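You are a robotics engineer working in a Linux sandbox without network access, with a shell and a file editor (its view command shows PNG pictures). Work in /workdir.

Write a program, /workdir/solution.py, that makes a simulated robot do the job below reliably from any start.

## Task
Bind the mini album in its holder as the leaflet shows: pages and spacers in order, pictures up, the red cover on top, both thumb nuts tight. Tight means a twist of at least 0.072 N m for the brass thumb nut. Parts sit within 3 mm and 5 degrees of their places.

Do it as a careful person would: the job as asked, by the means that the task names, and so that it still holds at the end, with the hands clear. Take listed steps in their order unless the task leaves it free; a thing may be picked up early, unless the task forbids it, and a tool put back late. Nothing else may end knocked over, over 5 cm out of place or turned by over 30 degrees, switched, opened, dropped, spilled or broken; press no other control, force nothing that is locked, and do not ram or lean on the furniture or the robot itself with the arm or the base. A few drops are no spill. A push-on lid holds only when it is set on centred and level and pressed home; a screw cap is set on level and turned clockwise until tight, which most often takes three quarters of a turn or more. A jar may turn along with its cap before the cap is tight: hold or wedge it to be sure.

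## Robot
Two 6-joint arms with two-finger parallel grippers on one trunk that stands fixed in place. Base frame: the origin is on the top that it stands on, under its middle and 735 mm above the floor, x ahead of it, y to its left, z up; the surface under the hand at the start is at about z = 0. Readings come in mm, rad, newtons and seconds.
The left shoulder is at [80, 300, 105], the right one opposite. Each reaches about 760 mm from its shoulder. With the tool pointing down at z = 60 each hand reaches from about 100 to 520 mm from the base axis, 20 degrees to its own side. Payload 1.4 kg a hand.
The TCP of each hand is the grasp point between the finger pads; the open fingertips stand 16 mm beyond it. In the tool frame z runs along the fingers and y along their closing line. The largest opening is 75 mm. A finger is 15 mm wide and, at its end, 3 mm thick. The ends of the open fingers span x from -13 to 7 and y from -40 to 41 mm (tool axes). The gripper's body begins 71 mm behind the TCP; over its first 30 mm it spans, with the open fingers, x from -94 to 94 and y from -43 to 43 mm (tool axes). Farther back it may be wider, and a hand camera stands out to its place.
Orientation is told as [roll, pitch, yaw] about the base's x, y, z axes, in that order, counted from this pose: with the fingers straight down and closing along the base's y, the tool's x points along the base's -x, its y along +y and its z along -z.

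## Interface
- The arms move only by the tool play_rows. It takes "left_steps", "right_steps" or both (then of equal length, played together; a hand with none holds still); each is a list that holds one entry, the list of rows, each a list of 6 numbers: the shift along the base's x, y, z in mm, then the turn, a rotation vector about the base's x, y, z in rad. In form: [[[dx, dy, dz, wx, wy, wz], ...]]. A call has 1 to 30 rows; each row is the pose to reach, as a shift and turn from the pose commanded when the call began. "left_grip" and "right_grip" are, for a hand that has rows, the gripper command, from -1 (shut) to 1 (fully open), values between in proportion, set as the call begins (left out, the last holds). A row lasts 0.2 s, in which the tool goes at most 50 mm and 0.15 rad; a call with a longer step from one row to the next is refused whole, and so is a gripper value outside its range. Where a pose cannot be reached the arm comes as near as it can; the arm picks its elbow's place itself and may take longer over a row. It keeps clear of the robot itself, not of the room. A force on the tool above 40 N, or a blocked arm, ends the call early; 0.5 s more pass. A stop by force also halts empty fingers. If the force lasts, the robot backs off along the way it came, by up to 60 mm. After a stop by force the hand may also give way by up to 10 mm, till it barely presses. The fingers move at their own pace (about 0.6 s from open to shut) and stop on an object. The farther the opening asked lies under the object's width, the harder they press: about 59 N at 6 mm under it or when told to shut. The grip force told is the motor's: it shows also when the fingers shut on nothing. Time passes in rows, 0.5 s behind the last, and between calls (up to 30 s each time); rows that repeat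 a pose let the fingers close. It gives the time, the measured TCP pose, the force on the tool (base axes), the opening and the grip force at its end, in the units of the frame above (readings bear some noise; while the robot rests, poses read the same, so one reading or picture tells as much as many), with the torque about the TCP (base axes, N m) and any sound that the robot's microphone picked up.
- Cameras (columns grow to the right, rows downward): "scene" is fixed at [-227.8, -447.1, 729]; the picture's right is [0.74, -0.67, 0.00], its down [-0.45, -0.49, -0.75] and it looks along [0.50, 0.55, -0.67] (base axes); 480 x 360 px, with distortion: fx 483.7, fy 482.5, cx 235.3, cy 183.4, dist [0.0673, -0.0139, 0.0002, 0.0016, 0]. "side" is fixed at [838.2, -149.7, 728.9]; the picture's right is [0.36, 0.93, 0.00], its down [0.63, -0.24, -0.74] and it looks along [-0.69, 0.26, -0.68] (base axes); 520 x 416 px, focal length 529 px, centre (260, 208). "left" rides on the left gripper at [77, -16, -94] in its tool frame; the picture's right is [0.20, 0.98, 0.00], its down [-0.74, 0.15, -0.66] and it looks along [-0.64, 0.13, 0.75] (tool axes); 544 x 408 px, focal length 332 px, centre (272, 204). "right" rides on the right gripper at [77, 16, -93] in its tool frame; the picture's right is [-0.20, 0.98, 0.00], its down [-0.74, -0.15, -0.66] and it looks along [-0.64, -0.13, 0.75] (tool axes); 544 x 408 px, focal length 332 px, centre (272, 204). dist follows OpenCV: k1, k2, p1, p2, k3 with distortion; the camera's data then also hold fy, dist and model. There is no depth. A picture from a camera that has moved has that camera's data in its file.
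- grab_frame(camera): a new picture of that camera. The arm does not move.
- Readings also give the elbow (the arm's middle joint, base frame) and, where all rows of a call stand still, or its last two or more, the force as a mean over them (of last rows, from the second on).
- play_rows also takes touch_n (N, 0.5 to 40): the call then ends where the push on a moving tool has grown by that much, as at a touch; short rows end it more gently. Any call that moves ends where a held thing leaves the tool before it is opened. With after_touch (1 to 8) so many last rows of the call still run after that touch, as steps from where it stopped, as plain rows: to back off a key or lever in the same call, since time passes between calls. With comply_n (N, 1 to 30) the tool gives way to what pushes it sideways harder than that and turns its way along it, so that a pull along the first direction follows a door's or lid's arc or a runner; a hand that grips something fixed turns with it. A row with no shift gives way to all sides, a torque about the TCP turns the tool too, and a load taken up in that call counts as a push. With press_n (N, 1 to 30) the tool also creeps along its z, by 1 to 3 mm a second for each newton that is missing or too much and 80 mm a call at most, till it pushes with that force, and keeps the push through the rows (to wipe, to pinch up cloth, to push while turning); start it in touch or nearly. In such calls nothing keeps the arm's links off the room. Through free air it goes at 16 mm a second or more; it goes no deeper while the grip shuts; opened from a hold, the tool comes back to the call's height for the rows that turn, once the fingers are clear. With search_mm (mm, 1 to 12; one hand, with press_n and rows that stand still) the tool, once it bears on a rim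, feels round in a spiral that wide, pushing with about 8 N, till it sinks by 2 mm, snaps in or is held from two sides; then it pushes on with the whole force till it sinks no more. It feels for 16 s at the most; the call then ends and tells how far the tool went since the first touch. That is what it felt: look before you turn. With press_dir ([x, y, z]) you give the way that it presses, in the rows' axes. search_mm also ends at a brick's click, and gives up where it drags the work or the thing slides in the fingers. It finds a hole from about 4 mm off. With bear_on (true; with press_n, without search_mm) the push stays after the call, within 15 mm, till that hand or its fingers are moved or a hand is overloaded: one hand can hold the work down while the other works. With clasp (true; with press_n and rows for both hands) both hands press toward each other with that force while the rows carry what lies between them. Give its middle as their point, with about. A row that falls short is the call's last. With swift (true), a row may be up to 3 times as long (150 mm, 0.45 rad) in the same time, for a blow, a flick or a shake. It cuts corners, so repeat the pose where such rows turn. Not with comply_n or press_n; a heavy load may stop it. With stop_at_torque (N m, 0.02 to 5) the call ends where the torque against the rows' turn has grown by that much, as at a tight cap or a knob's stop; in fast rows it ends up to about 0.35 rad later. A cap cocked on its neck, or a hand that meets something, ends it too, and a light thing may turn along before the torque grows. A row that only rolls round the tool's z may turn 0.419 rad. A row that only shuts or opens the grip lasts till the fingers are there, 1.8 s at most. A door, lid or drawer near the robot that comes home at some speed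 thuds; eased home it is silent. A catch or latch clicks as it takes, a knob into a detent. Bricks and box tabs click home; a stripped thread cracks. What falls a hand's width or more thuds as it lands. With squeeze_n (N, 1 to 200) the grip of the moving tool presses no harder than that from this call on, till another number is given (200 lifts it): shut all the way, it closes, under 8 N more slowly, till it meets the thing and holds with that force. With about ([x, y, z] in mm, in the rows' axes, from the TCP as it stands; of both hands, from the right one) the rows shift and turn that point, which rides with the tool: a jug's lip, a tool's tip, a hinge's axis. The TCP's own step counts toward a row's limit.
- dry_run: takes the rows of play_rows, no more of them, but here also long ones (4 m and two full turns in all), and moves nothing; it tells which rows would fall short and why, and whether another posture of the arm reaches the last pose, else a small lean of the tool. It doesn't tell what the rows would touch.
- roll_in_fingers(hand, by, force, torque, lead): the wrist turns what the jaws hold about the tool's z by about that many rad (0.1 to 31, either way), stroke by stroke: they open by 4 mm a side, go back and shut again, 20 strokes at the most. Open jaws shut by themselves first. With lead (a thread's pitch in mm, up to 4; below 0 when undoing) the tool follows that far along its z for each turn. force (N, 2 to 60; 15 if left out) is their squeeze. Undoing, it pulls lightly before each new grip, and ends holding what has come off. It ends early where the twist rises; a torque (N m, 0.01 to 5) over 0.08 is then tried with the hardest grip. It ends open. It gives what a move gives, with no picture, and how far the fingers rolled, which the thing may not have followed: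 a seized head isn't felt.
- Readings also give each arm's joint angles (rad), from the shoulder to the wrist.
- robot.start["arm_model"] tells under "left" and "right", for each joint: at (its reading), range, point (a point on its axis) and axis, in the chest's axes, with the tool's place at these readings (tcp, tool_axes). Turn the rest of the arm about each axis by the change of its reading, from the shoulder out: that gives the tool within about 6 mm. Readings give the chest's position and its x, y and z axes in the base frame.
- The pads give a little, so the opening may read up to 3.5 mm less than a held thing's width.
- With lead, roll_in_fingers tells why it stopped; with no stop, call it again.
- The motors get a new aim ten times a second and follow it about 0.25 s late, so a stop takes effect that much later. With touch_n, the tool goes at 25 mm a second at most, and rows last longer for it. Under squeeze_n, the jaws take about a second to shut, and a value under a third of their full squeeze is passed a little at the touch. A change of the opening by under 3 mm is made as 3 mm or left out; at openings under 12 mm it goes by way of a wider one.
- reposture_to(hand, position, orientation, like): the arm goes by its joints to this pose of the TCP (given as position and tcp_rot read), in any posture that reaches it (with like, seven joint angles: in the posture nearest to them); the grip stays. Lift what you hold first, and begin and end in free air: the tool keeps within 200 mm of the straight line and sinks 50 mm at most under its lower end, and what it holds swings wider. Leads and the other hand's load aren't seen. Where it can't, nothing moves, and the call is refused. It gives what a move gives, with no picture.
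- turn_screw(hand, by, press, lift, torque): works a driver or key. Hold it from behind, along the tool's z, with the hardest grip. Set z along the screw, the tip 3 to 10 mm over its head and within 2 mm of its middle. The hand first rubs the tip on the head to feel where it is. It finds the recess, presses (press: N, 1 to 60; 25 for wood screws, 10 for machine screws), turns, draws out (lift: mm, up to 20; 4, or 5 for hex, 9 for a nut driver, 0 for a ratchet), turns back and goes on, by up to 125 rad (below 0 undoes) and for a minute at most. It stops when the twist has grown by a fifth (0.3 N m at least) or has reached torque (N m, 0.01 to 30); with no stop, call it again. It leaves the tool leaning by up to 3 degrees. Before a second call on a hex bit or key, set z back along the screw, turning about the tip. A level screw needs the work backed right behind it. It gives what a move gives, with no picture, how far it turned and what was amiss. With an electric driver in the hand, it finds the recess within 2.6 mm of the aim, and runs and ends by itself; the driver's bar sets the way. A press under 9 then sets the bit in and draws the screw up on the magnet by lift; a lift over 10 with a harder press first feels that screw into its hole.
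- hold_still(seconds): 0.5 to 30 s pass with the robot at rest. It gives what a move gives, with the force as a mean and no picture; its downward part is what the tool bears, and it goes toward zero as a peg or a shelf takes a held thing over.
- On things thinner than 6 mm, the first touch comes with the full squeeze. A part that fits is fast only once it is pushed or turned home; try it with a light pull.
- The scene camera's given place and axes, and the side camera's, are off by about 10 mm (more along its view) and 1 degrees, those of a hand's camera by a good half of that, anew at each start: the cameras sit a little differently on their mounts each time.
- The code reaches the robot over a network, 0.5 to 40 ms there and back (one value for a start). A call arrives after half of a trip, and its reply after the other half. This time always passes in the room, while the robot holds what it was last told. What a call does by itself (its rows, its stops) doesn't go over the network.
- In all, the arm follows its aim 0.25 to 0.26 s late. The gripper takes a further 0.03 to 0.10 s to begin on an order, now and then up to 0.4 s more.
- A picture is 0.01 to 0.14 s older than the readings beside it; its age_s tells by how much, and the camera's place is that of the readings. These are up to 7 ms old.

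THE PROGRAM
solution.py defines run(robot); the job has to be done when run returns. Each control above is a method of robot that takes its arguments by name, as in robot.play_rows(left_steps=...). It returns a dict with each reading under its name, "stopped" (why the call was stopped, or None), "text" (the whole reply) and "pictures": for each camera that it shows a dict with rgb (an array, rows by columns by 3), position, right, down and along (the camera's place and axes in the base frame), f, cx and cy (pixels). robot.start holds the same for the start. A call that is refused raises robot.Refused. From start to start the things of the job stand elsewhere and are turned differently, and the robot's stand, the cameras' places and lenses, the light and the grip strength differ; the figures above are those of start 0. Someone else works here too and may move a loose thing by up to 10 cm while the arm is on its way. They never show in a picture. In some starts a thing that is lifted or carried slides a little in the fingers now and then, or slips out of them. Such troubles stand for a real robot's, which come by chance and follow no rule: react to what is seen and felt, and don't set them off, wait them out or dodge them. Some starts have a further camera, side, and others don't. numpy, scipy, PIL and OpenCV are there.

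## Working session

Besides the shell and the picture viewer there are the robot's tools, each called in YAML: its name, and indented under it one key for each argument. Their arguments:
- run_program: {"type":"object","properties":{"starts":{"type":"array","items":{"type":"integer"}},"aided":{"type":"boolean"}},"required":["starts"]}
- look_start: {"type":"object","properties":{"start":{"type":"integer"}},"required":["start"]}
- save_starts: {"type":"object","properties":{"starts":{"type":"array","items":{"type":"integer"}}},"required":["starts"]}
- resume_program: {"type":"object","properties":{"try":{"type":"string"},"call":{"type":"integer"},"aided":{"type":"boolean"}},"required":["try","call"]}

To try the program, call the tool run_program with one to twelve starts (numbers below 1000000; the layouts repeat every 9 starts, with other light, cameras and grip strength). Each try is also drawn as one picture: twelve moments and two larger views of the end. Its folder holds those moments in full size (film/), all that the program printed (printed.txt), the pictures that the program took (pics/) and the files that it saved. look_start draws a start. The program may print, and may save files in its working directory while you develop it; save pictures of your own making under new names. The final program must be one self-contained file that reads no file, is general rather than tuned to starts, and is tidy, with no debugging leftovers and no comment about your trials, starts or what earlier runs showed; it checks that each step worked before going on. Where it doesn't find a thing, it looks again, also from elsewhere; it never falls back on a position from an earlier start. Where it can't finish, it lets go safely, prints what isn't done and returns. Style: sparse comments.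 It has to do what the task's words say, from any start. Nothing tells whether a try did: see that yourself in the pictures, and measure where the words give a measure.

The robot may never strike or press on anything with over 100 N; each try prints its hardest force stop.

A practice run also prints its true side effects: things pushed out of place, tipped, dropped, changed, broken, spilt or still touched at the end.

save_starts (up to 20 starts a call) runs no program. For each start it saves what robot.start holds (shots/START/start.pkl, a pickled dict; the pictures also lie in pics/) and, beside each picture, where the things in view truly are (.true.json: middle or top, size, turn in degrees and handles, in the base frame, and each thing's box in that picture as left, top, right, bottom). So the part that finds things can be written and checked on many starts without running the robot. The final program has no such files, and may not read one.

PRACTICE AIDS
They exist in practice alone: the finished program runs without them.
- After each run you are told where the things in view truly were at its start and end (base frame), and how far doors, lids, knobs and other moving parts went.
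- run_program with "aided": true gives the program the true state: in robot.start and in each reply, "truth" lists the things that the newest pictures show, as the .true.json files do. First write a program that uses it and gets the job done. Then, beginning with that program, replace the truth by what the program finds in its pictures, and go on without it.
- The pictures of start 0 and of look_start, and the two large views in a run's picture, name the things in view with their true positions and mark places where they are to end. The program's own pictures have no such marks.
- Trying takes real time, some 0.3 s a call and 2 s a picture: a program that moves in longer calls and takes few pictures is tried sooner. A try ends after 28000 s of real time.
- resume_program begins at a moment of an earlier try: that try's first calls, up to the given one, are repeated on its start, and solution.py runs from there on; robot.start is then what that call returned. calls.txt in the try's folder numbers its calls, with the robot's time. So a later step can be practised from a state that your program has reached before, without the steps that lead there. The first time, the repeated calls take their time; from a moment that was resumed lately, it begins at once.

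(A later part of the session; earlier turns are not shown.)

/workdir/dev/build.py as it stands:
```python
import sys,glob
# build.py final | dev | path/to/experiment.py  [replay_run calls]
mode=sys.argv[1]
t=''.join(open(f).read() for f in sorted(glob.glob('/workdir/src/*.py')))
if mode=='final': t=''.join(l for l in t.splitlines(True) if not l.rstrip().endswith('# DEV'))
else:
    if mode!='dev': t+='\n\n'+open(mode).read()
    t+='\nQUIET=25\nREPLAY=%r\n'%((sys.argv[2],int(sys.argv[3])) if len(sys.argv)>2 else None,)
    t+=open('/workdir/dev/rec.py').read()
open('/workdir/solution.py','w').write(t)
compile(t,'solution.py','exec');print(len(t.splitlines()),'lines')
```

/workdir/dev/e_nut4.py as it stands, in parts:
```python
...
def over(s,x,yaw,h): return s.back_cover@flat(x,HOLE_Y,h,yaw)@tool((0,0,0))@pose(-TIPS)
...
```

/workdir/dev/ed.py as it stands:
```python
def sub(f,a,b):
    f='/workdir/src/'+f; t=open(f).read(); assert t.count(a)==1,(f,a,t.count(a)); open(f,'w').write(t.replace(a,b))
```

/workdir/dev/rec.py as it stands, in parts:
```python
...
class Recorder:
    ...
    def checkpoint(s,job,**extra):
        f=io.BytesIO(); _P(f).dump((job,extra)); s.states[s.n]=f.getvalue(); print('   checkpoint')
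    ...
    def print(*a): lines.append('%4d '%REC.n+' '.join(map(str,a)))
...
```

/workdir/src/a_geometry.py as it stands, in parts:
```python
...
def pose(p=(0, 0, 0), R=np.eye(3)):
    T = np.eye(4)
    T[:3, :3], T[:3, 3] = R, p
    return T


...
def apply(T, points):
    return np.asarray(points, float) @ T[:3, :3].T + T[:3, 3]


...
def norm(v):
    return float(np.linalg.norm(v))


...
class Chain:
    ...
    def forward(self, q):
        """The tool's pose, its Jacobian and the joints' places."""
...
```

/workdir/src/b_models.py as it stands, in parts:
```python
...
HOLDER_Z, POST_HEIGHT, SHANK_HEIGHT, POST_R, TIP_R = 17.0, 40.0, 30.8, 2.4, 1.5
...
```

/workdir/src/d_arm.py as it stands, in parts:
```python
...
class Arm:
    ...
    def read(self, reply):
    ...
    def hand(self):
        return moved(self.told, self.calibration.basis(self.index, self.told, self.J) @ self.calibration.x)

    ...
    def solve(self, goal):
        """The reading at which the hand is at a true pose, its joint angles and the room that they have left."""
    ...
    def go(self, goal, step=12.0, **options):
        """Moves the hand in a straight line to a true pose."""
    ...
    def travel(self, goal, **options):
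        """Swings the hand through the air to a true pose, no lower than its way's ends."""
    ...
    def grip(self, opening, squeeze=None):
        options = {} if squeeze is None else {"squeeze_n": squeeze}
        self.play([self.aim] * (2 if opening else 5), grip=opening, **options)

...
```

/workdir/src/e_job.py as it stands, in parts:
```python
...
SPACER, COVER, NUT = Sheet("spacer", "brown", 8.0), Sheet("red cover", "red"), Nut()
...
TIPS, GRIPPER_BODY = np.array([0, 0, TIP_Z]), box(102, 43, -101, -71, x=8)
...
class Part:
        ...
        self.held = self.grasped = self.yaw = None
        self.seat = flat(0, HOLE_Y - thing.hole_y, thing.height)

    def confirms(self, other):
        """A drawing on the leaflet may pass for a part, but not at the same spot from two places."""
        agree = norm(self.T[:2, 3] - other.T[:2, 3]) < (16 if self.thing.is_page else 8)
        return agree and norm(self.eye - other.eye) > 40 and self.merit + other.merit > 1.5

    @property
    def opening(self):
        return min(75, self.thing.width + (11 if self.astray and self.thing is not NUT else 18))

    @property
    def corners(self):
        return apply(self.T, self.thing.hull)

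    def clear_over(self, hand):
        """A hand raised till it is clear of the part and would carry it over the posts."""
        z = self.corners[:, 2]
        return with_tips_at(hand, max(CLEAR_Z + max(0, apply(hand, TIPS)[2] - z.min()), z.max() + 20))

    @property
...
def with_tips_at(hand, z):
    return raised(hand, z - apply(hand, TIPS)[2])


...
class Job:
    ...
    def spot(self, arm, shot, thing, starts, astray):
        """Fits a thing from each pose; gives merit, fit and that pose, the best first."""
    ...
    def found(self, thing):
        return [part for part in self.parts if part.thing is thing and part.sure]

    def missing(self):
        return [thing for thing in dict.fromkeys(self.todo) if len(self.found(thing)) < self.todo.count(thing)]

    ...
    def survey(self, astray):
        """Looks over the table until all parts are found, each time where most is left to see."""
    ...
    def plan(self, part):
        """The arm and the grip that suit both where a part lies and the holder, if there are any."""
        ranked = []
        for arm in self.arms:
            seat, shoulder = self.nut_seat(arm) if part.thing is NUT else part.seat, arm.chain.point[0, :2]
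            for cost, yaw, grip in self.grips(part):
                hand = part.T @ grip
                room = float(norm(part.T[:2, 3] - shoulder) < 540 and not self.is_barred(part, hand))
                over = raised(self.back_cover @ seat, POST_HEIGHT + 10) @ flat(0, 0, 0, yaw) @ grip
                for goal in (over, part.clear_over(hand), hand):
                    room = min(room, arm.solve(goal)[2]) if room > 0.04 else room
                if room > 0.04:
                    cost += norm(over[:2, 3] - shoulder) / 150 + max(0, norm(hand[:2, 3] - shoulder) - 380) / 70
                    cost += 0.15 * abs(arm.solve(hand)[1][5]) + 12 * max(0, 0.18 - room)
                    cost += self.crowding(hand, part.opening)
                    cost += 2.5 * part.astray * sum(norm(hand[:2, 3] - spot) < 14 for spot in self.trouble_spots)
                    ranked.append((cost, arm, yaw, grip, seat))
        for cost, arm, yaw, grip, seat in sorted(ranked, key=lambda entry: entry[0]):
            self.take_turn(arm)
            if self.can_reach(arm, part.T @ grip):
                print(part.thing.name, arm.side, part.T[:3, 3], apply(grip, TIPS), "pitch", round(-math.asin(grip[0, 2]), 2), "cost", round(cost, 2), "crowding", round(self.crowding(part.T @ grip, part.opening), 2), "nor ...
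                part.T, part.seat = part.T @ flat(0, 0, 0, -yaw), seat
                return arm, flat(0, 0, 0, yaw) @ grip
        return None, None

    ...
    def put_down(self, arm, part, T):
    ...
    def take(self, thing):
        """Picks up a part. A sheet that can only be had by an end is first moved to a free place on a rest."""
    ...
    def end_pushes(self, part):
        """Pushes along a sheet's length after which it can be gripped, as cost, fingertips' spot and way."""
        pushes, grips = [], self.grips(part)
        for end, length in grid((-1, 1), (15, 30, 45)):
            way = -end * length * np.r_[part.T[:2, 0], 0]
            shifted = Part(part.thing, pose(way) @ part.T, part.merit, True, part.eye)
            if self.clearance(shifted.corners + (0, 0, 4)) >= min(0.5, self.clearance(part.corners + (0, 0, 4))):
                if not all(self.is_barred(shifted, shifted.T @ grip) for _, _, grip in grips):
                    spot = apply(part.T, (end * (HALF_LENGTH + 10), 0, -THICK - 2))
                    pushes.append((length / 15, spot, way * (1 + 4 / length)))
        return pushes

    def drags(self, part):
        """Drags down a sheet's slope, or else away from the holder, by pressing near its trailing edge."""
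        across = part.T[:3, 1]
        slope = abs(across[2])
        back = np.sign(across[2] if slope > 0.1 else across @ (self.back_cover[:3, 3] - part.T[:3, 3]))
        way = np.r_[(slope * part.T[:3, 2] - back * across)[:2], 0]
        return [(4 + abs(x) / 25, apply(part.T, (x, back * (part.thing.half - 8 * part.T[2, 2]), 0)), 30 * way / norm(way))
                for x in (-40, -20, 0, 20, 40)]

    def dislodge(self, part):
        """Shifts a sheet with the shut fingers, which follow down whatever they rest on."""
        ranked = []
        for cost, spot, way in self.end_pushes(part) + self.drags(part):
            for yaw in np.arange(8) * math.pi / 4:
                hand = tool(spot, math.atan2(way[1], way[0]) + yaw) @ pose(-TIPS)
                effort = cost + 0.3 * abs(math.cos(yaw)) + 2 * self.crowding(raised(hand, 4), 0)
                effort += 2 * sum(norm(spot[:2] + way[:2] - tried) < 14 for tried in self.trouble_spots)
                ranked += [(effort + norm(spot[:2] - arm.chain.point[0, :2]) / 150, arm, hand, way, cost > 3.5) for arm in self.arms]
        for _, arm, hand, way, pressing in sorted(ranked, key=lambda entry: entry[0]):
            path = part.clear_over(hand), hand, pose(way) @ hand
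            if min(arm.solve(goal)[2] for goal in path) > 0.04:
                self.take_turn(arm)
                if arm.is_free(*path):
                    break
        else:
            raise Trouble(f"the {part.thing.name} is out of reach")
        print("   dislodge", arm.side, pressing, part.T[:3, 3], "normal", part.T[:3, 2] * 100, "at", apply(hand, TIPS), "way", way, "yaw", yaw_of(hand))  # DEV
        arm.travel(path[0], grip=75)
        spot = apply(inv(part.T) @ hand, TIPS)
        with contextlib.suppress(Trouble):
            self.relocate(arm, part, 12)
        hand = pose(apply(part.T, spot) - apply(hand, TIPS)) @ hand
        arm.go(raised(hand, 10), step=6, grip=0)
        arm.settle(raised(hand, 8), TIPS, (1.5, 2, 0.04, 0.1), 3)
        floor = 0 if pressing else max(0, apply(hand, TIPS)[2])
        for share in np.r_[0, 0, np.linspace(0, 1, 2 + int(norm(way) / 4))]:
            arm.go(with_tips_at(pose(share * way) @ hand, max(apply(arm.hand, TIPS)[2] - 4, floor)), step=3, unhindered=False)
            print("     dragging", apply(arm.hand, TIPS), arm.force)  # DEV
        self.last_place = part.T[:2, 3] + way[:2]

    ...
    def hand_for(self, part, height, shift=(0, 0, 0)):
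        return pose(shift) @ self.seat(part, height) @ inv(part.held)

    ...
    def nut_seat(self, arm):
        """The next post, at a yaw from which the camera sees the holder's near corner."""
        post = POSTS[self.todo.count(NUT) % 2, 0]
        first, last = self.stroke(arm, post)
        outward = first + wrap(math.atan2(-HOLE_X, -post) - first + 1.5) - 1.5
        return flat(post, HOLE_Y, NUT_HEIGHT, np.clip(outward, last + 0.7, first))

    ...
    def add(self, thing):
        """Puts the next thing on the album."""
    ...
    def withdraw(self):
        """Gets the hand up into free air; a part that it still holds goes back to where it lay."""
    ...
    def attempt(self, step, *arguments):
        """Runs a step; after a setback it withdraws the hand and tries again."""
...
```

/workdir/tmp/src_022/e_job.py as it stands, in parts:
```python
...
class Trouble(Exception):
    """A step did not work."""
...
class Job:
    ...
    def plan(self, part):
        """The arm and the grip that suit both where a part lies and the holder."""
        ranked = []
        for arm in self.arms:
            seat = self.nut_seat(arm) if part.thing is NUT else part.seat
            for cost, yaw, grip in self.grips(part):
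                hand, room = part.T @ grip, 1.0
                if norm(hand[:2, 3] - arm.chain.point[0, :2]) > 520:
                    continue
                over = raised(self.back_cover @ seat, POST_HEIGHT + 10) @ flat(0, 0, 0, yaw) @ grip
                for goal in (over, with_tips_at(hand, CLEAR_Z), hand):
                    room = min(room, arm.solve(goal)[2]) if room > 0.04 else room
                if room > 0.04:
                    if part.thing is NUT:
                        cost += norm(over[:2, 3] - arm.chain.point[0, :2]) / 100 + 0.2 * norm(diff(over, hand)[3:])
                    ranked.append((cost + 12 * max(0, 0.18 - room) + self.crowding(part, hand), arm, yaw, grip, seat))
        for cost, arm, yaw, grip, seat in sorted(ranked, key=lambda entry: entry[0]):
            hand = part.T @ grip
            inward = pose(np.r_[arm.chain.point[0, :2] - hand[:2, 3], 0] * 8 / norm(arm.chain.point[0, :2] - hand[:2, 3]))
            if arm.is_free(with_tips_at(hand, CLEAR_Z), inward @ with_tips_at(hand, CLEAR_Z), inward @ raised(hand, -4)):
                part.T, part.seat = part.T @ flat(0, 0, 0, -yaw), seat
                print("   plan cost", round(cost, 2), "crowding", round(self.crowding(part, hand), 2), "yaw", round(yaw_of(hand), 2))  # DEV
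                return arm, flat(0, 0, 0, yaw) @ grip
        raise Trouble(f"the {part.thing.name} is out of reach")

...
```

```bash
cd /workdir; cat > tmp/e1.py <<'EOF'
import sys; sys.path.insert(0,'/workdir/dev')
from ed import sub
sub('e_job.py','''"""Pushes along a sheet's length after which it can be gripped, as cost, fingertips' spot and way."""''',
'''"""Pushes along a sheet's length after which it can be gripped, as cost, fingertips' spot, way and least height."""''')
sub('e_job.py','''pushes.append((length / 15, spot, way * (1 + 4 / length)))''','''pushes.append((length / 15, spot, way * (1 + 4 / length), max(0, spot[2])))''')
sub('e_job.py','''        return [(4 + abs(x) / 25, apply(part.T, (x, back * (part.thing.half - 8 * part.T[2, 2]), 0)), 30 * way / norm(way))
                for x in (-40, -20, 0, 20, 40)]''','''        y = back * (part.thing.half - 8 * part.T[2, 2])
        return [(4 + abs(x) / 25, apply(part.T, (x, y, 0)), 30 * way / norm(way), 0) for x in (-40, -20, 0, 20, 40)]''')
sub('e_job.py','''        for cost, spot, way in self.end_pushes(part) + self.drags(part):''','''        for cost, spot, way, floor in self.end_pushes(part) + self.drags(part):''')
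sub('e_job.py','''                ranked += [(effort + norm(spot[:2] - arm.chain.point[0, :2]) / 150, arm, hand, way, cost > 3.5) for arm in self.arms]
        for _, arm, hand, way, pressing in''','''                ranked += [(effort + norm(spot[:2] - arm.chain.point[0, :2]) / 150, arm, hand, way, floor) for arm in self.arms]
        for _, arm, hand, way, floor in''')
sub('e_job.py','''arm.side, pressing, part.T''','''arm.side, floor, part.T''')
sub('e_job.py','''        floor = 0 if pressing else max(0, apply(hand, TIPS)[2])
''','')
sub('e_job.py','''            arm.go(with_tips_at(pose(share * way) @ hand, max(apply(arm.hand, TIPS)[2] - 4, floor)), step=3, unhindered=False)
''','''            height = max(apply(arm.hand, TIPS)[2] - 4, floor)
            arm.go(with_tips_at(pose(share * way) @ hand, height), step=3, unhindered=False)
''')
EOF
python3 tmp/e1.py
cat > dev/exp_drop2.py <<'EOF'
# practice only: lets go of each part once on its way, to exercise the recovery
_pick=Job.pick; DONE=set()
def _pick2(self,arm,part,grip):
    _pick(self,arm,part,grip)
    k=len(self.todo)
    if k in DONE: return
    DONE.add(k); rng=np.random.default_rng(int(abs(part.T[0,3]*100)))
    above,aside=(20,(0,0,0)) if part.thing is NUT else (12,(-12,-42,0))
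    goal=self.hand_for(part,POST_HEIGHT+above,aside); q0,q1=arm.q.copy(),arm.solve(goal)[1]; z0=apply(arm.hand,TIPS)[2]
    share=rng.uniform(0.0,1.0)
    def at(s):
        T=arm.chain.forward(q0+s*(q1-q0))[0]
        return with_tips_at(T,z0+s*(apply(goal,TIPS)[2]-z0))
    arm.travel(at(max(0,share-0.08)))
    arm.travel(at(share),grip=arm.gap+6)
    print('DROP',part.thing.name,round(share,2),(arm.hand@part.held)[:3,3])
    arm.grip(0)
    arm.aim,arm.aim_known=arm.told,False
    raise Trouble('dropped')
Job.pick=_pick2
def _bind(self):
    self.todo=self.todo[:7]+[NUT]
    while self.todo:
        self.robot.checkpoint(self)
        try:
            if self.todo[0] is NUT:
                def only_take():
                    if NUT in self.missing() or not self.found(NUT): self.survey(astray=True)
                    if not self.found(NUT): raise Trouble('nut not found')
                    arm,part=self.take(NUT); print('NUT TAKEN'); self.put_down(arm,part,part.T)
                self.parts=[p for p in self.parts if p.thing is not NUT]+self.found(NUT)[:1]
                self.attempt(only_take)
            else: self.attempt(self.add,self.todo[0])
            print('DONE',self.todo[0].name)
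        except (Trouble,self.robot.Refused) as t:
            print('FAILED',self.todo[0].name,t)
            with contextlib.suppress(Trouble,self.robot.Refused): self.withdraw()
            if self.todo[0] is not NUT: break
        self.todo.pop(0)
Job.bind=_bind
EOF
awk 'length>126 && !/# DEV/ {print FILENAME": "FNR": "length}' src/*.py
python3 dev/build.py dev/exp_drop2.py
```

```text
src/e_job.py: 475: 128
1672 lines
```

```bash
cd /workdir; python3 - <<'EOF'
import sys; sys.path.insert(0,'/workdir/dev')
from ed import sub
sub('e_job.py','''                ranked += [(effort + norm(spot[:2] - arm.chain.point[0, :2]) / 150, arm, hand, way, floor) for arm in self.arms]''',
'''                ranked += [(effort + norm(spot[:2] - arm.shoulder) / 150, arm, hand, way, floor) for arm in self.arms]''')
t=open('/workdir/src/e_job.py').read()
t=t.replace('arm.chain.point[0, :2]','arm.shoulder')
open('/workdir/src/e_job.py','w').write(t)
sub('e_job.py','''            seat, shoulder = self.nut_seat(arm) if part.thing is NUT else part.seat, arm.shoulder
''','''            seat = self.nut_seat(arm) if part.thing is NUT else part.seat
''')
sub('e_job.py','norm(part.T[:2, 3] - shoulder) < 540','norm(part.T[:2, 3] - arm.shoulder) < 540')
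sub('e_job.py','norm(over[:2, 3] - shoulder) / 150 + max(0, norm(hand[:2, 3] - shoulder) - 380) / 70','norm(over[:2, 3] - arm.shoulder) / 150 + max(0, norm(hand[:2, 3] - arm.shoulder) - 380) / 70')
sub('d_arm.py','''    @property
    def hand(self):''','''    @property
    def shoulder(self):
        return self.chain.point[0, :2]

    @property
    def hand(self):''')
t=open('/workdir/dev/exp_drop2.py').read()
t=t.replace('self.todo[:7]','self.todo[:8]').replace("            if self.todo[0] is not NUT: break\n","")
t=t.replace("                self.parts=[p for p in self.parts if p.thing is not NUT]+self.found(NUT)[:1]\n","                self.todo=[NUT,NUT]\n")
t=t.replace("        self.todo.pop(0)\n","        if self.todo.pop(0) is NUT: break\n")
t=t.replace("self.todo[:8]+[NUT]","self.todo[:8]+[NUT,NUT]")
open('/workdir/dev/exp_drop2.py','w').write(t)
EOF
grep -n "shoulder" src/e_job.py; awk 'length>126 && !/# DEV/ {print FILENAME": "FNR": "length}' src/*.py; python3 dev/build.py dev/exp_drop2.py; python3 -m pyflakes solution.py 2>/dev/null | head
```

```text
236:                x, y = arm.shoulder + reach * np.array([math.cos(bearing), math.sin(bearing)])
312:        inward = arm.shoulder - hand[:2, 3]
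323:                room = float(norm(part.T[:2, 3] - arm.shoulder) < 540 and not self.is_barred(part, hand))
328:                    cost += norm(over[:2, 3] - arm.shoulder) / 150 + max(0, norm(hand[:2, 3] - arm.shoulder) - 380) / 70
434:            places.sort(key=lambda T: norm(T[:2, 3] - arm.shoulder))
435:            place = next((T for T in places if 190 < norm(T[:2, 3] - arm.shoulder) < 480
475:                ranked += [(effort + norm(spot[:2] - arm.shoulder) / 150, arm, hand, way, floor) for arm in self.arms]
516:        """The hand at a height from which a dip of the shoulder alone centres the holes at a step of the posts."""
1675 lines
```

run_program:
  starts: [301,303,305,307]
  aided: true

```text
start 301: the program ran to its end; ended at 1664 s after 1185 calls; force stops 0; side effects: none; picture: runs/038_start301/film.png
truly, at the start (base frame, mm): blue album page middle [160.0, -124.0, 12.0], turned -88.0 degrees; chipboard spacer middle [320.0, 254.0, 11.0], turned -23.0 degrees; yellow album page middle [220.0, 377.0, 12.0], turned -103.0 degrees; chipboard spacer middle [384.0, -68.0, 11.0], turned 14.0 degrees; pink album page middle [157.0, -36.0, 12.0], turned -88.0 degrees; chipboard spacer middle [362.0, 236.0, 11.0], turned -23.0 degrees; green album page middle [180.0, 206.0, 12.0], turned -103.0 degrees; chipboard spacer middle [428.0, -57.0, 11.0], turned 14.0 degrees; white title page middle [200.0, 292.0, 11.0], turned -103.0 degrees; album front cover middle [162.0, -212.0, 11.0], turned -88.0 degrees; brass thumb nut middle [253.0, -17.0, 6.0], turned -123.0 degrees; brass thumb nut middle [332.0, -3.0, 6.0], turned -110.0 degrees; album leaflet middle [515.0, 341.0, 133.0], turned -90.0 degrees; spacer rest middle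 [341.0, 245.0, 5.0], turned -23.0 degrees; letter t type block middle [549.0, -223.0, 12.0], turned 3.0 degrees; wood furniture strip middle [492.0, -155.0, 6.0], turned 90.0 degrees
truly, at the end (base frame, mm): blue album page middle [242.0, 85.0, 20.0], turned -90.0 degrees; chipboard spacer middle [242.0, 105.0, 21.0], turned -90.0 degrees; yellow album page middle [242.0, 84.0, 26.0], turned -90.0 degrees; chipboard spacer middle [203.0, 12.0, 2.0], turned -101.0 degrees; pink album page middle [242.0, 84.0, 32.0], turned -90.0 degrees; chipboard spacer middle [242.0, 105.0, 33.0], turned -90.0 degrees; green album page middle [242.0, 84.0, 38.0], turned -90.0 degrees; chipboard spacer middle [257.0, 4.0, 5.0], turned 77.0 degrees; white title page middle [200.0, 292.0, 11.0], turned -104.0 degrees; album front cover middle [162.0, -212.0, 11.0], turned -88.0 degrees; brass thumb nut middle [252.0, -20.0, 6.0], turned -111.0 degrees; brass thumb nut middle [248.0, 45.0, 22.0], turned -160.0 degrees; album back cover middle [242.0, 85.0, 36.0], turned -90.0 degrees; page rest middle [159.0, -124.0, 5.0], turned -88.0 degrees; spacer rest middle [406.0, -63.0, 5.0], turned 14.0 degrees; wood furniture strip middle [492.0, -155.0, 6.0], turned 90.0 degrees
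the spacer could not be gripped where it lay.
1132 FAILED spacer the spacer could not be gripped where it lay
1138 thumb nut left [337.4  -6.7  11.1] [ 0.   0.  -7.5] pitch -0.0 cost 2.75 crowding 0.0 normal [ -0.   0. 100.]
1153 DROP thumb nut 0.57 [241.7  50.1  83.4]
1154 Setback: dropped.
1171 thumb nut left [253.5 -13.3  17.7] [ 0.   0.  -7.5] pitch -0.0 cost 1.69 crowding 0.0 normal [  0.5  -2.7 100. ]
1181 NUT TAKEN
1185 DONE thumb nut
1185 The album is bound and both thumb nuts are tight. 
cpu 409

start 303: the program ran to its end; ended at 1711 s after 1175 calls; force stops 0; side effects: none; picture: runs/038_start303/film.png
truly, at the start (base frame, mm): blue album page middle [218.0, -129.0, 12.0], turned -78.0 degrees; chipboard spacer middle [314.0, 248.0, 11.0], turned 17.0 degrees; yellow album page middle [182.0, 397.0, 12.0], turned -89.0 degrees; chipboard spacer middle [337.0, -90.0, 11.0], turned -12.0 degrees; pink album page middle [200.0, -43.0, 12.0], turned -78.0 degrees; chipboard spacer middle [358.0, 261.0, 11.0], turned 17.0 degrees; green album page middle [185.0, 221.0, 12.0], turned -89.0 degrees; chipboard spacer middle [382.0, -100.0, 11.0], turned -12.0 degrees; white title page middle [183.0, 309.0, 11.0], turned -89.0 degrees; album front cover middle [237.0, -215.0, 11.0], turned -78.0 degrees; brass thumb nut middle [386.0, 101.0, 6.0], turned -78.0 degrees; brass thumb nut middle [361.0, 40.0, 6.0], turned -78.0 degrees; spacer rest middle [336.0, 255.0, 5.0], turned 17.0 degrees; album leaflet middle [525.0, 217.0, 133.0], turned -94.0 degrees; letter t type block middle [549.0, -223.0, 12.0], turned 3.0 degrees; wood furniture strip middle [492.0, -155.0, 6.0], turned 90.0 degrees
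truly, at the end (base frame, mm): blue album page middle [241.0, 85.0, 20.0], turned -90.0 degrees; chipboard spacer middle [241.0, 106.0, 22.0], turned 90.0 degrees; yellow album page middle [241.0, 86.0, 26.0], turned -90.0 degrees; chipboard spacer middle [241.0, 106.0, 31.0], turned -89.0 degrees; pink album page middle [219.0, 18.0, 12.0], turned -91.0 degrees; chipboard spacer middle [242.0, 107.0, 28.0], turned -90.0 degrees; green album page middle [219.0, 147.0, 13.0], turned -90.0 degrees; chipboard spacer middle [224.0, 31.0, 19.0], turned -91.0 degrees; white title page middle [182.0, 314.0, 11.0], turned -88.0 degrees; album front cover middle [238.0, -223.0, 11.0], turned -81.0 degrees; brass thumb nut middle [386.0, 100.0, 6.0], turned -78.0 degrees; brass thumb nut middle [349.0, 63.0, 6.0], turned -19.0 degrees; album back cover middle [242.0, 85.0, 36.0], turned -90.0 degrees; album leaflet middle [525.0, 217.0, 133.0], turned -94.0 degrees; spacer rest middle [336.0, 255.0, 5.0], turned 17.0 degrees; spacer rest middle [359.0, -95.0, 5.0], turned -12.0 degrees
back: the fingers do not get round the spacer.
1106 FAILED spacer the fingers do not get round the spacer
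1112 thumb nut left [375.6  28.5  11.2] [ 0.   0.  -7.5] pitch -0.0 cost 3.03 crowding 0.0 normal [ -0.1  -0.  100. ]
1141 DROP thumb nut 0.18 [326.1  48.6  79.9]
1142 Setback: dropped.
1156 thumb nut left [401.5  88.7  11.2] [ 0.   0.  -7.5] pitch -0.0 cost 2.44 crowding 0.07 normal [ -1.3   0.5 100. ]
1171 NUT TAKEN
1175 DONE thumb nut
1175 The album is bound and both thumb nuts are tight. 
cpu 516

start 305: the program ran to its end; ended at 4059 s after 3406 calls; force stops 0; side effects: none; picture: runs/038_start305/film.png
truly, at the start (base frame, mm): blue album page middle [199.0, -140.0, 12.0], turned -76.0 degrees; chipboard spacer middle [316.0, 282.0, 11.0], turned 4.0 degrees; yellow album page middle [211.0, 415.0, 12.0], turned -93.0 degrees; chipboard spacer middle [339.0, -63.0, 11.0], turned -27.0 degrees; pink album page middle [177.0, -55.0, 12.0], turned -76.0 degrees; chipboard spacer middle [362.0, 285.0, 11.0], turned 4.0 degrees; green album page middle [200.0, 239.0, 12.0], turned -93.0 degrees; chipboard spacer middle [380.0, -84.0, 11.0], turned -27.0 degrees; white title page middle [205.0, 327.0, 11.0], turned -93.0 degrees; album front cover middle [221.0, -225.0, 11.0], turned -76.0 degrees; brass thumb nut middle [261.0, 156.0, 6.0], turned -90.0 degrees; brass thumb nut middle [386.0, 52.0, 6.0], turned -125.0 degrees; spacer rest middle [339.0, 284.0, 5.0], turned 4.0 degrees; album leaflet middle [526.0, 264.0, 133.0], turned -88.0 degrees; letter t type block middle [549.0, -223.0, 12.0], turned 3.0 degrees; wood furniture strip middle [492.0, -155.0, 6.0], turned 90.0 degrees
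truly, at the end (base frame, mm): blue album page middle [242.0, 84.0, 20.0], turned -90.0 degrees; chipboard spacer middle [338.0, 279.0, 11.0], turned -1.0 degrees; yellow album page middle [241.0, 84.0, 26.0], turned -90.0 degrees; chipboard spacer middle [241.0, 105.0, 21.0], turned -90.0 degrees; pink album page middle [241.0, 84.0, 32.0], turned -90.0 degrees; chipboard spacer middle [241.0, 106.0, 44.0], turned -90.0 degrees; green album page middle [241.0, 85.0, 45.0], turned -90.0 degrees; chipboard spacer middle [241.0, 105.0, 27.0], turned 90.0 degrees; white title page middle [205.0, 329.0, 11.0], turned -94.0 degrees; album front cover middle [221.0, -225.0, 11.0], turned -76.0 degrees; brass thumb nut middle [213.0, 100.0, 37.0], turned -60.0 degrees; brass thumb nut middle [275.0, 64.0, 48.0], turned 167.0 degrees; album back cover middle [242.0, 85.0, 36.0], turned -90.0 degrees; spacer rest middle [365.0, -81.0, 5.0], turned -29.0 degrees; page rest middle [199.0, -140.0, 5.0], turned -76.0 degrees; spacer rest middle [328.0, 282.0, 5.0], turned 3.0 degrees
Setback: nut not found.
3177 thumb nut left [282.3  57.9  43.4] [ 0.   0.  -7.5] pitch -0.0 cost 8.74 crowding 2.03 normal [ -0.1  -0.6 100. ]
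3179 Setback: the thumb nut is not where it was.
3293 Setback: nut not found.
3402 thumb nut left [278.9  59.3  44.4] [ 0.   0.  -7.5] pitch -0.0 cost 10.94 crowding 1.73 normal [ -0.1  -0.9 100. ]
3404 Setback: the thumb nut is not where it was.
3404 FAILED thumb nut the thumb nut is not where it was
3406 The album is bound and both thumb nuts are tight. 
cpu 656

start 307: the program ran to its end; ended at 1284 s after 999 calls; force stops 0; side effects: none; picture: runs/038_start307/film.png
truly, at the start (base frame, mm): blue album page middle [219.0, -160.0, 12.0], turned -85.0 degrees; chipboard spacer middle [322.0, 212.0, 11.0], turned 0.0 degrees; yellow album page middle [236.0, 379.0, 12.0], turned -107.0 degrees; chipboard spacer middle [344.0, -111.0, 11.0], turned 23.0 degrees; pink album page middle [211.0, -73.0, 12.0], turned -85.0 degrees; chipboard spacer middle [368.0, 212.0, 11.0], turned 0.0 degrees; green album page middle [186.0, 210.0, 12.0], turned -107.0 degrees; chipboard spacer middle [386.0, -93.0, 11.0], turned 23.0 degrees; white title page middle [211.0, 294.0, 11.0], turned -107.0 degrees; album front cover middle [227.0, -248.0, 11.0], turned -85.0 degrees; brass thumb nut middle [357.0, 114.0, 6.0], turned -93.0 degrees; brass thumb nut middle [361.0, 21.0, 6.0], turned -88.0 degrees; album leaflet middle [521.0, 230.0, 133.0], turned -86.0 degrees; spacer rest middle [345.0, 212.0, 5.0], turned 0.0 degrees; letter t type block middle [549.0, -223.0, 12.0], turned 3.0 degrees; wood furniture strip middle [492.0, -155.0, 6.0], turned 90.0 degrees
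truly, at the end (base frame, mm): blue album page middle [243.0, 85.0, 20.0], turned -90.0 degrees; chipboard spacer middle [243.0, 106.0, 21.0], turned 90.0 degrees; yellow album page middle [243.0, 85.0, 26.0], turned -90.0 degrees; chipboard spacer middle [242.0, 107.0, 33.0], turned 90.0 degrees; pink album page middle [243.0, 85.0, 32.0], turned -90.0 degrees; chipboard spacer middle [242.0, 107.0, 27.0], turned -90.0 degrees; green album page middle [243.0, 86.0, 38.0], turned -90.0 degrees; chipboard spacer middle [242.0, 107.0, 39.0], turned 90.0 degrees; white title page middle [211.0, 295.0, 11.0], turned -106.0 degrees; album front cover middle [228.0, -256.0, 11.0], turned -85.0 degrees; brass thumb nut middle [278.0, 156.0, 6.0], turned -157.0 degrees; brass thumb nut middle [361.0, 21.0, 6.0], turned -88.0 degrees; album back cover middle [242.0, 85.0, 36.0], turned -90.0 degrees; spacer rest middle [347.0, 212.0, 5.0], turned 0.0 degrees; page rest middle [211.0, 294.0, 5.0], turned -107.0 degrees; page rest middle [220.0, -169.0, 5.0], turned -85.0 degrees
normal [-1.5  3.4 99.9]
 952   through 0 0
 955 DONE spacer
 957 thumb nut left [366.3 102.4  12.1] [ 0.   0.  -7.5] pitch -0.0 cost 1.78 crowding 0.0 normal [ -0.3   0.3 100. ]
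 970 DROP thumb nut 0.37 [303.  118.5  82. ]
 971 Setback: dropped.
 984 thumb nut left [285.3 152.3  15. ] [ 0.   0.  -7.5] pitch -0.0 cost 2.01 crowding 0.0 normal [  1.1   0.2 100. ]
 995 The thumb nut has shifted in the fingers.
 995 NUT TAKEN
 999 DONE thumb nut
 999 The album is bound and both thumb nuts are tight. 
cpu 249
```

```bash
cd /workdir; for s in 301 303; do echo == $s; grep -v "^ *[0-9]* \{3,\}\(at\|posts\|view\|excess\|seated\|checkpoint\|grasp\|holder\|mount\|dragging\|through\)" runs/038_start$s/out.txt | grep -v "True$\|False$" | cut -c1-190; done
```

```text
== 301
 112 blue page left [ 167.2 -118.8   12.1] [-24.    0.   -5.4] pitch -0.1 cost 2.81 crowding 0.0 normal [  0.1  -0.  100. ]
 126 DROP blue page 0.61 [216.4 -27.6  69.5]
 127 Setback: dropped.
 187 blue page left [214.3 -41.1  17.6] [-24.    0.   -3.4] pitch -0.0 cost 2.07 crowding 0.0 normal [ -0.5  -0.5 100. ]
 220 DONE blue page
 222 spacer left [440.  -55.5  15.1] [ 8. -0. -4.] pitch 0.35 cost 4.26 crowding 0.0 normal [ -0.8  -0.7 100. ]
 244 DROP spacer 0.54 [311.   -9.9  72.8]
 245 Setback: dropped.
 266 spacer left [322.9 256.3  11.5] [-8.   0.  -3.4] pitch -0.0 cost 2.04 crowding 0.0 normal [ -1.7   0.2 100. ]
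 279    slid? 0.79 0.95 [-0.  -0.  -1.2  0.2 13.2  0. ]
 279 The spacer has shifted in the fingers.
 296 DONE spacer
 298 yellow page left [223.5 378.2  12. ] [-24.   0.  -6.] pitch -0.0 cost 1.99 crowding 0.0 normal [ -0.  -0. 100.]
 311 DROP yellow page 0.46 [285.9 247.8  74.3]
 312 Setback: dropped.
 325 yellow page left [285.7 266.   14.4] [-24.    0.   -2.8] pitch -0.1 cost 1.89 crowding 0.0 normal [ 3.1 -0.8 99.9]
 359 DONE yellow page
 361 spacer left [328.7 -15.8  11.4] [ 8.  -0.  -2.8] pitch 0.1 cost 2.22 crowding 0.0 normal [-11.8  -5.4  99.2]
 385 Setback: the fingers do not get round the spacer.
 465 spacer right [385.3 -70.3  13.2] [-8.   0.  -2.3] pitch -0.2 cost 3.6 crowding 0.0 normal [  0.1  -0.8 100. ]
 478 DROP spacer 0.92 [241.3  49.2  72.6]
 479 Setback: dropped.
 503    dislodge left 0.6488465274281685 [262.   31.5   8.1] normal [-3.1  6.6 99.7] at [192.3  34.9   0.6] way [19. -1.  0.] yaw -1.6234577318971042
 517 Setback: the spacer could not be gripped where it lay.
 562 spacer left [258.8  22.1   3.6] [-52.    0.   -2.8] pitch 0.1 cost 10.08 crowding 3.33 normal [-0.7  9.4 99.6]
 565 Setback: the spacer is not where it was.
 589    dislodge left 0 [245.4  45.9  19.1] normal [ -0.6 -74.8  66.4] at [225.3  45.1  18.1] way [  4.7 -29.6   0. ] yaw 0.1572383571151068
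 605 Setback: the spacer could not be gripped where it lay.
 625    dislodge left 0 [260.6  49.2  17.6] normal [ -0.  -77.   63.8] at [223.6  59.1  29.5] way [ -7.9 -28.9   0. ] yaw -0.26635963528643236
 639 Setback: the spacer could not be gripped where it lay.
 689    dislodge left 2.2398415529349083 [254.3  22.2   5. ] normal [-3.5 -7.4 99.7] at [324.4  20.1   2.2] way [-48.9   1.8   0. ] yaw -1.6069930864827688
 710 Setback: the spacer could not be gripped where it lay.
 726 spacer left [326.1  -1.7  25.7] [ 8.  -0.  -2.8] pitch 0.1 cost 2.04 crowding 0.0 normal [-5.6 -7.9 99.5]
 728 Setback: the spacer is not where it was.
 728 FAILED spacer the spacer is not where it was
 732 pink page left [167.4 -34.2  12. ] [-24.   0.  -6.] pitch -0.0 cost 2.08 crowding 0.0 normal [  0.1   0.2 100. ]
 744 DROP pink page 0.46 [196.3  -2.4  72.1]
 745 Setback: dropped.
 758 pink page left [192.7  -5.6  12.8] [-40.    0.   -2.8] pitch -0.1 cost 5.15 crowding 0.13 normal [-8.7 -0.  99.6]
 793 DONE pink page
 795 spacer left [363.5 237.   12.3] [-8.   0.  -3.4] pitch -0.0 cost 2.04 crowding 0.0 normal [ -1.   -0.3 100. ]
 811 DROP spacer 0.5 [312.4 134.9  72.3]
 812 Setback: dropped.
 825 spacer left [326.8 152.6  19.6] [-8.   0.  -2.5] pitch 0.15 cost 2.28 crowding 0.0 normal [ 1.9 36.2 93.2]
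 861 DONE spacer
 863 green page left [183.2 205.5  12. ] [-24.    0.   -5.4] pitch -0.1 cost 1.95 crowding 0.0 normal [ -0.  -0. 100.]
 877 DROP green page 0.48 [214.3 134.4  73.2]
 878 Setback: dropped.
 891 green page left [210.6 148.   15.3] [-24.    0.   -2.5] pitch 0.15 cost 5.62 crowding 3.33 normal [-4.5 10.2 99.4]
 923 DONE green page
 929 spacer left [203.8  25.9   4.9] [52.  -0.  -2.3] pitch 0.2 cost 7.87 crowding 1.83 normal [ -0.9   1.8 100. ]
 934    short: left None ["left hand out of reach, approached as far as the arm can: row 4 (row 4: the arm would meet the robot's body; short by 4.0 mm and 0.0 rad)"]
 934 Setback: the left arm stopped short.
 963 spacer left [301.6 -18.2   3.3] [-4.   0.  -2.8] pitch 0.1 cost 2.86 crowding 0.0 normal [ -0.3  -0.2 100. ]
 980 DROP spacer 0.64 [256.2  34.   71.3]
 981 Setback: dropped.
 996    dislodge right 0 [207.4 -26.   30.7] normal [-99.7  -1.9   7.7] at [208.  -27.4  37.9] way [-29.6   4.7   0. ] yaw 1.412708958863426
1010 Setback: the spacer could not be gripped where it lay.
1024    dislodge left 0 [266.6  25.6   3. ] normal [ -1.8   0.4 100. ] at [286.4  23.4   3.4] way [ -3.2 -29.8   0. ] yaw -0.10658113961510751
1039 Setback: the spacer could not be gripped where it lay.
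1053    dislodge right 0 [208.7 -69.6   8.6] normal [-99.7  -3.1  -7. ] at [208.1 -69.9  17.1] way [-30.   -0.1   0. ] yaw 1.5727054706007788
1067 Setback: the spacer could not be gripped where it lay.
1071    dislodge right 0 [205.8 -35.2  29.3] normal [-99.7  -2.7  -7.2] at [205.2 -33.4  37.7] way [-28.9  -7.9   0. ] yaw 1.8379273196214412
1085 Setback: the spacer could not be gripped where it lay.
1099 spacer left [263.3   2.8   5.3] [ 8.  -0.  -2.8] pitch 0.1 cost 1.96 crowding 0.0 normal [ -0.2  -2.5 100. ]
1104 Setback: something is in the left hand's way.
1118    dislodge right 0 [206.5 -35.3  28.8] normal [-99.6  -2.7   8.5] at [209.3 -69.3  50.8] way [-27.7 -11.6   0. ] yaw 1.9670029455879274
1132 Setback: the spacer could not be gripped where it lay.
1132 FAILED spacer the spacer could not be gripped where it lay
1138 thumb nut left [337.4  -6.7  11.1] [ 0.   0.  -7.5] pitch -0.0 cost 2.75 crowding 0.0 normal [ -0.   0. 100.]
1153 DROP thumb nut 0.57 [241.7  50.1  83.4]
1154 Setback: dropped.
1171 thumb nut left [253.5 -13.3  17.7] [ 0.   0.  -7.5] pitch -0.0 cost 1.69 crowding 0.0 normal [  0.5  -2.7 100. ]
1181 NUT TAKEN
1185 DONE thumb nut
1185 The album is bound and both thumb nuts are tight.
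== 303
 116 blue page right [ 226.9 -138.    11.9] [-24.    0.   -5.4] pitch -0.1 cost 3.06 crowding 0.0 normal [  0.1   0.  100. ]
 129 DROP blue page 0.71 [241.4 -26.1  72.3]
 130 Setback: dropped.
 145 blue page left [247.  -38.7  17.8] [-24.    0.   -2.8] pitch -0.1 cost 2.13 crowding 0.0 normal [  1.1   0.3 100. ]
 193 DONE blue page
 195 spacer left [379.4 248.9  14.4] [ 8.  -0.  -5.4] pitch 0.1 cost 2.1 crowding 0.0 normal [ -1.6   0.1 100. ]
 207 DROP spacer 0.61 [288.  144.2  72.7]
 208 Setback: dropped.
 221 spacer left [333.9 238.   12.6] [ 8.  -0.  -3.4] pitch -0.0 cost 2.09 crowding 0.0 normal [ -2.1  -0.  100. ]
 251 DONE spacer
 264 yellow page left [205.3 388.   12.1] [-24.    0.   -4.3] pitch 0.3 cost 3.49 crowding 0.0 normal [ -0.1  -0.  100. ]
 277 DROP yellow page 0.6 [280.6 212.4  73.5]
 278 Setback: dropped.
 291 yellow page left [279.9 236.9  16.8] [-24.    0.   -2.8] pitch -0.1 cost 2.0 crowding 0.0 normal [ 6.1 -0.5 99.8]
 316    slid? 0.64 0.99 [ 1.6  0.8 -0.2 -1.7  0.9 32. ]
 316 The yellow page has shifted in the fingers.
 349 DONE yellow page
 351 spacer left [296.6 157.6  13.2] [ 8.  -0.  -2.8] pitch 0.1 cost 1.94 crowding 0.0 normal [15.8 -2.6 98.7]
 367 DROP spacer 0.38 [268.4 134.9  76.7]
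 368 Setback: dropped.
 385 spacer left [274.7 154.6   6.1] [ 8.  -0.  -2.8] pitch 0.1 cost 1.97 crowding 0.0 normal [ 2.  -3.3 99.9]
 429 DONE spacer
 431 pink page left [213.  -50.4  12.1] [-24.   0.  -6.] pitch -0.0 cost 2.16 crowding 0.0 normal [  0.1  -0.2 100. ]
 443 DROP pink page 0.8 [232.7  36.9  71.9]
 444 Setback: dropped.
 459 pink page right [229.6  20.7  13.9] [-52.    0.   -2.5] pitch -0.15 cost 8.22 crowding 0.37 normal [ -1.6 -39.9  91.7]
 466 Setback: something is in the right hand's way.
 478 pink page right [233.9  24.5  15.3] [-24.    0.   -2.3] pitch -0.2 cost 6.56 crowding 3.33 normal [ -0.4 -43.2  90.2]
 502 Setback: the fingers do not get round the pink page.
 514 pink page right [232.4  19.9  14.2] [-52.    0.   -2.5] pitch -0.15 cost 11.11 crowding 0.76 normal [ -1.5 -40.5  91.4]
 538 Setback: the fingers do not get round the pink page.
 550 pink page right [233.8  24.1  15.2] [24.  -0.  -1.7] pitch -0.3 cost 7.21 crowding 3.33 normal [ -0.4 -42.   90.7]
 574 Setback: the fingers do not get round the pink page.
 588    dislodge left 0 [238.9  33.4  18.8] normal [ -1.7 -54.5  83.8] at [239.5  52.1  30.9] way [ -0.9 -30.    0. ] yaw -0.03019806164067007
 602 Setback: the pink page could not be gripped where it lay.
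 616 pink page right [234.3  14.4  11.8] [-52.    0.   -2.3] pitch -0.2 cost 9.96 crowding 2.79 normal [ -1.8 -30.5  95.2]
 640 Setback: the fingers do not get round the pink page.
 652 pink page right [234.   13.3  12.6] [-22.    0.   -2.5] pitch -0.15 cost 8.61 crowding 3.16 normal [  2.  -35.7  93.4]
 677 Setback: the fingers do not get round the pink page.
 677 FAILED pink page the fingers do not get round the pink page
 681 spacer right [ 387.2 -109.6   12.6] [-8.  0. -4.] pitch -0.35 cost 3.65 crowding 0.0 normal [ -0.2  -0.2 100. ]
 695 DROP spacer 0.88 [255.3  27.6  71.9]
 696 Setback: dropped.
 709 spacer right [ 348.  -101.5   11.5] [-8.   0.  -1.4] pitch -0.35 cost 3.63 crowding 0.0 normal [ -1.2   1.3 100. ]
 757 DONE spacer
 761 green page left [203.3 216.2  12. ] [-24.   0.  -6.] pitch -0.0 cost 2.04 crowding 0.0 normal [ -0.1  -0.  100. ]
 776 DROP green page 0.77 [236.3  99.6  71.7]
 777 Setback: dropped.
 790    dislodge left 0 [234.2 131.1  20.1] normal [ 3.1 58.8 80.8] at [233.6 112.9  33.3] way [ 1.2 30.   0. ] yaw -0.03966125228492093
 804 Setback: the green page could not be gripped where it lay.
 816 green page left [236.2 141.1  13.1] [-52.    0.   -2.8] pitch -0.1 cost 7.45 crowding 1.51 normal [ 0.8 35.3 93.6]
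 821 Setback: something is in the left hand's way.
 837 green page left [236.3 141.1  13.2] [-52.    0.   -2.8] pitch -0.1 cost 9.98 crowding 1.54 normal [ 0.5 35.4 93.5]
 843 Setback: something is in the left hand's way.
 855 green page left [237.9 140.7  12.5] [-24.    0.   -2.8] pitch -0.1 cost 5.06 crowding 3.03 normal [10.4 43.9 89.3]
 861 Setback: something is in the left hand's way.
 873 green page left [233.6 140.2  12.1] [-52.    0.   -2.3] pitch -0.2 cost 12.57 crowding 1.41 normal [ 0.1 35.7 93.4]
 879 Setback: something is in the left hand's way.
 892 green page left [234.1 139.8  10.6] [-52.    0.   -2.3] pitch -0.2 cost 16.18 crowding 2.53 normal [-0.4 30.7 95.2]
 898 Setback: something is in the left hand's way.
 911 green page left [233.3 140.1  13.1] [-52.    0.   -2.8] pitch -0.1 cost 16.95 crowding 1.0 normal [ 1.  37.9 92.5]
 917 Setback: something is in the left hand's way.
 917 FAILED green page something is in the left hand's way
 923 spacer right [266.2  13.7  23.3] [-8.   0.  -1.4] pitch -0.35 cost 3.64 crowding 0.0 normal [ 10.9 -37.   92.3]
 948 DROP spacer 0.93 [239.   42.7  72.1]
 949 Setback: dropped.
 964    dislodge left 18.563934398039414 [242.8  40.6  22.6] normal [ -1.6 -10.7  99.4] at [312.8  38.9  18.6] way [-19.    0.6  -0. ] yaw -0.03216581509076935
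 975 Setback: the spacer could not be gripped where it lay.
 987 spacer left [236.1  25.4  17.8] [-26.    0.   -1.4] pitch 0.35 cost 8.22 crowding 2.99 normal [ -1.7 -28.4  95.9]
 989 Setback: the spacer is not where it was.
1001 spacer left [235.9  27.   20.5] [-40.    0.   -1.4] pitch 0.35 cost 8.6 crowding 2.22 normal [ -0.8 -30.6  95.2]
1003 Setback: the spacer is not where it was.
1015 spacer left [235.8  28.9  22.4] [ 8.  -0.  -1.4] pitch 0.35 cost 10.84 crowding 2.71 normal [  0.7 -32.   94.7]
1017 Setback: the spacer is not where it was.
1029 spacer left [236.7  26.4  18.6] [52.   0.  -1.4] pitch -0.35 cost 10.09 crowding 2.66 normal [ -2.1 -30.9  95.1]
1031 Setback: the spacer is not where it was.
1043 spacer left [235.6  29.   23.1] [-8.   0.  -1.7] pitch 0.3 cost 11.43 crowding 2.05 normal [  1.  -31.9  94.8]
1067 Setback: the fingers do not get round the spacer.
1082 spacer right [235.1  26.5  21.7] [40.  -0.  -3.4] pitch -0.0 cost 11.99 crowding 1.82 normal [  0.2 -30.9  95.1]
1106 Setback: the fingers do not get round the spacer.
1106 FAILED spacer the fingers do not get round the spacer
1112 thumb nut left [375.6  28.5  11.2] [ 0.   0.  -7.5] pitch -0.0 cost 3.03 crowding 0.0 normal [ -0.1  -0.  100. ]
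1141 DROP thumb nut 0.18 [326.1  48.6  79.9]
1142 Setback: dropped.
1156 thumb nut left [401.5  88.7  11.2] [ 0.   0.  -7.5] pitch -0.0 cost 2.44 crowding 0.07 normal [ -1.3   0.5 100. ]
1171 NUT TAKEN
1175 DONE thumb nut
1175 The album is bound and both thumb nuts are tight.
```

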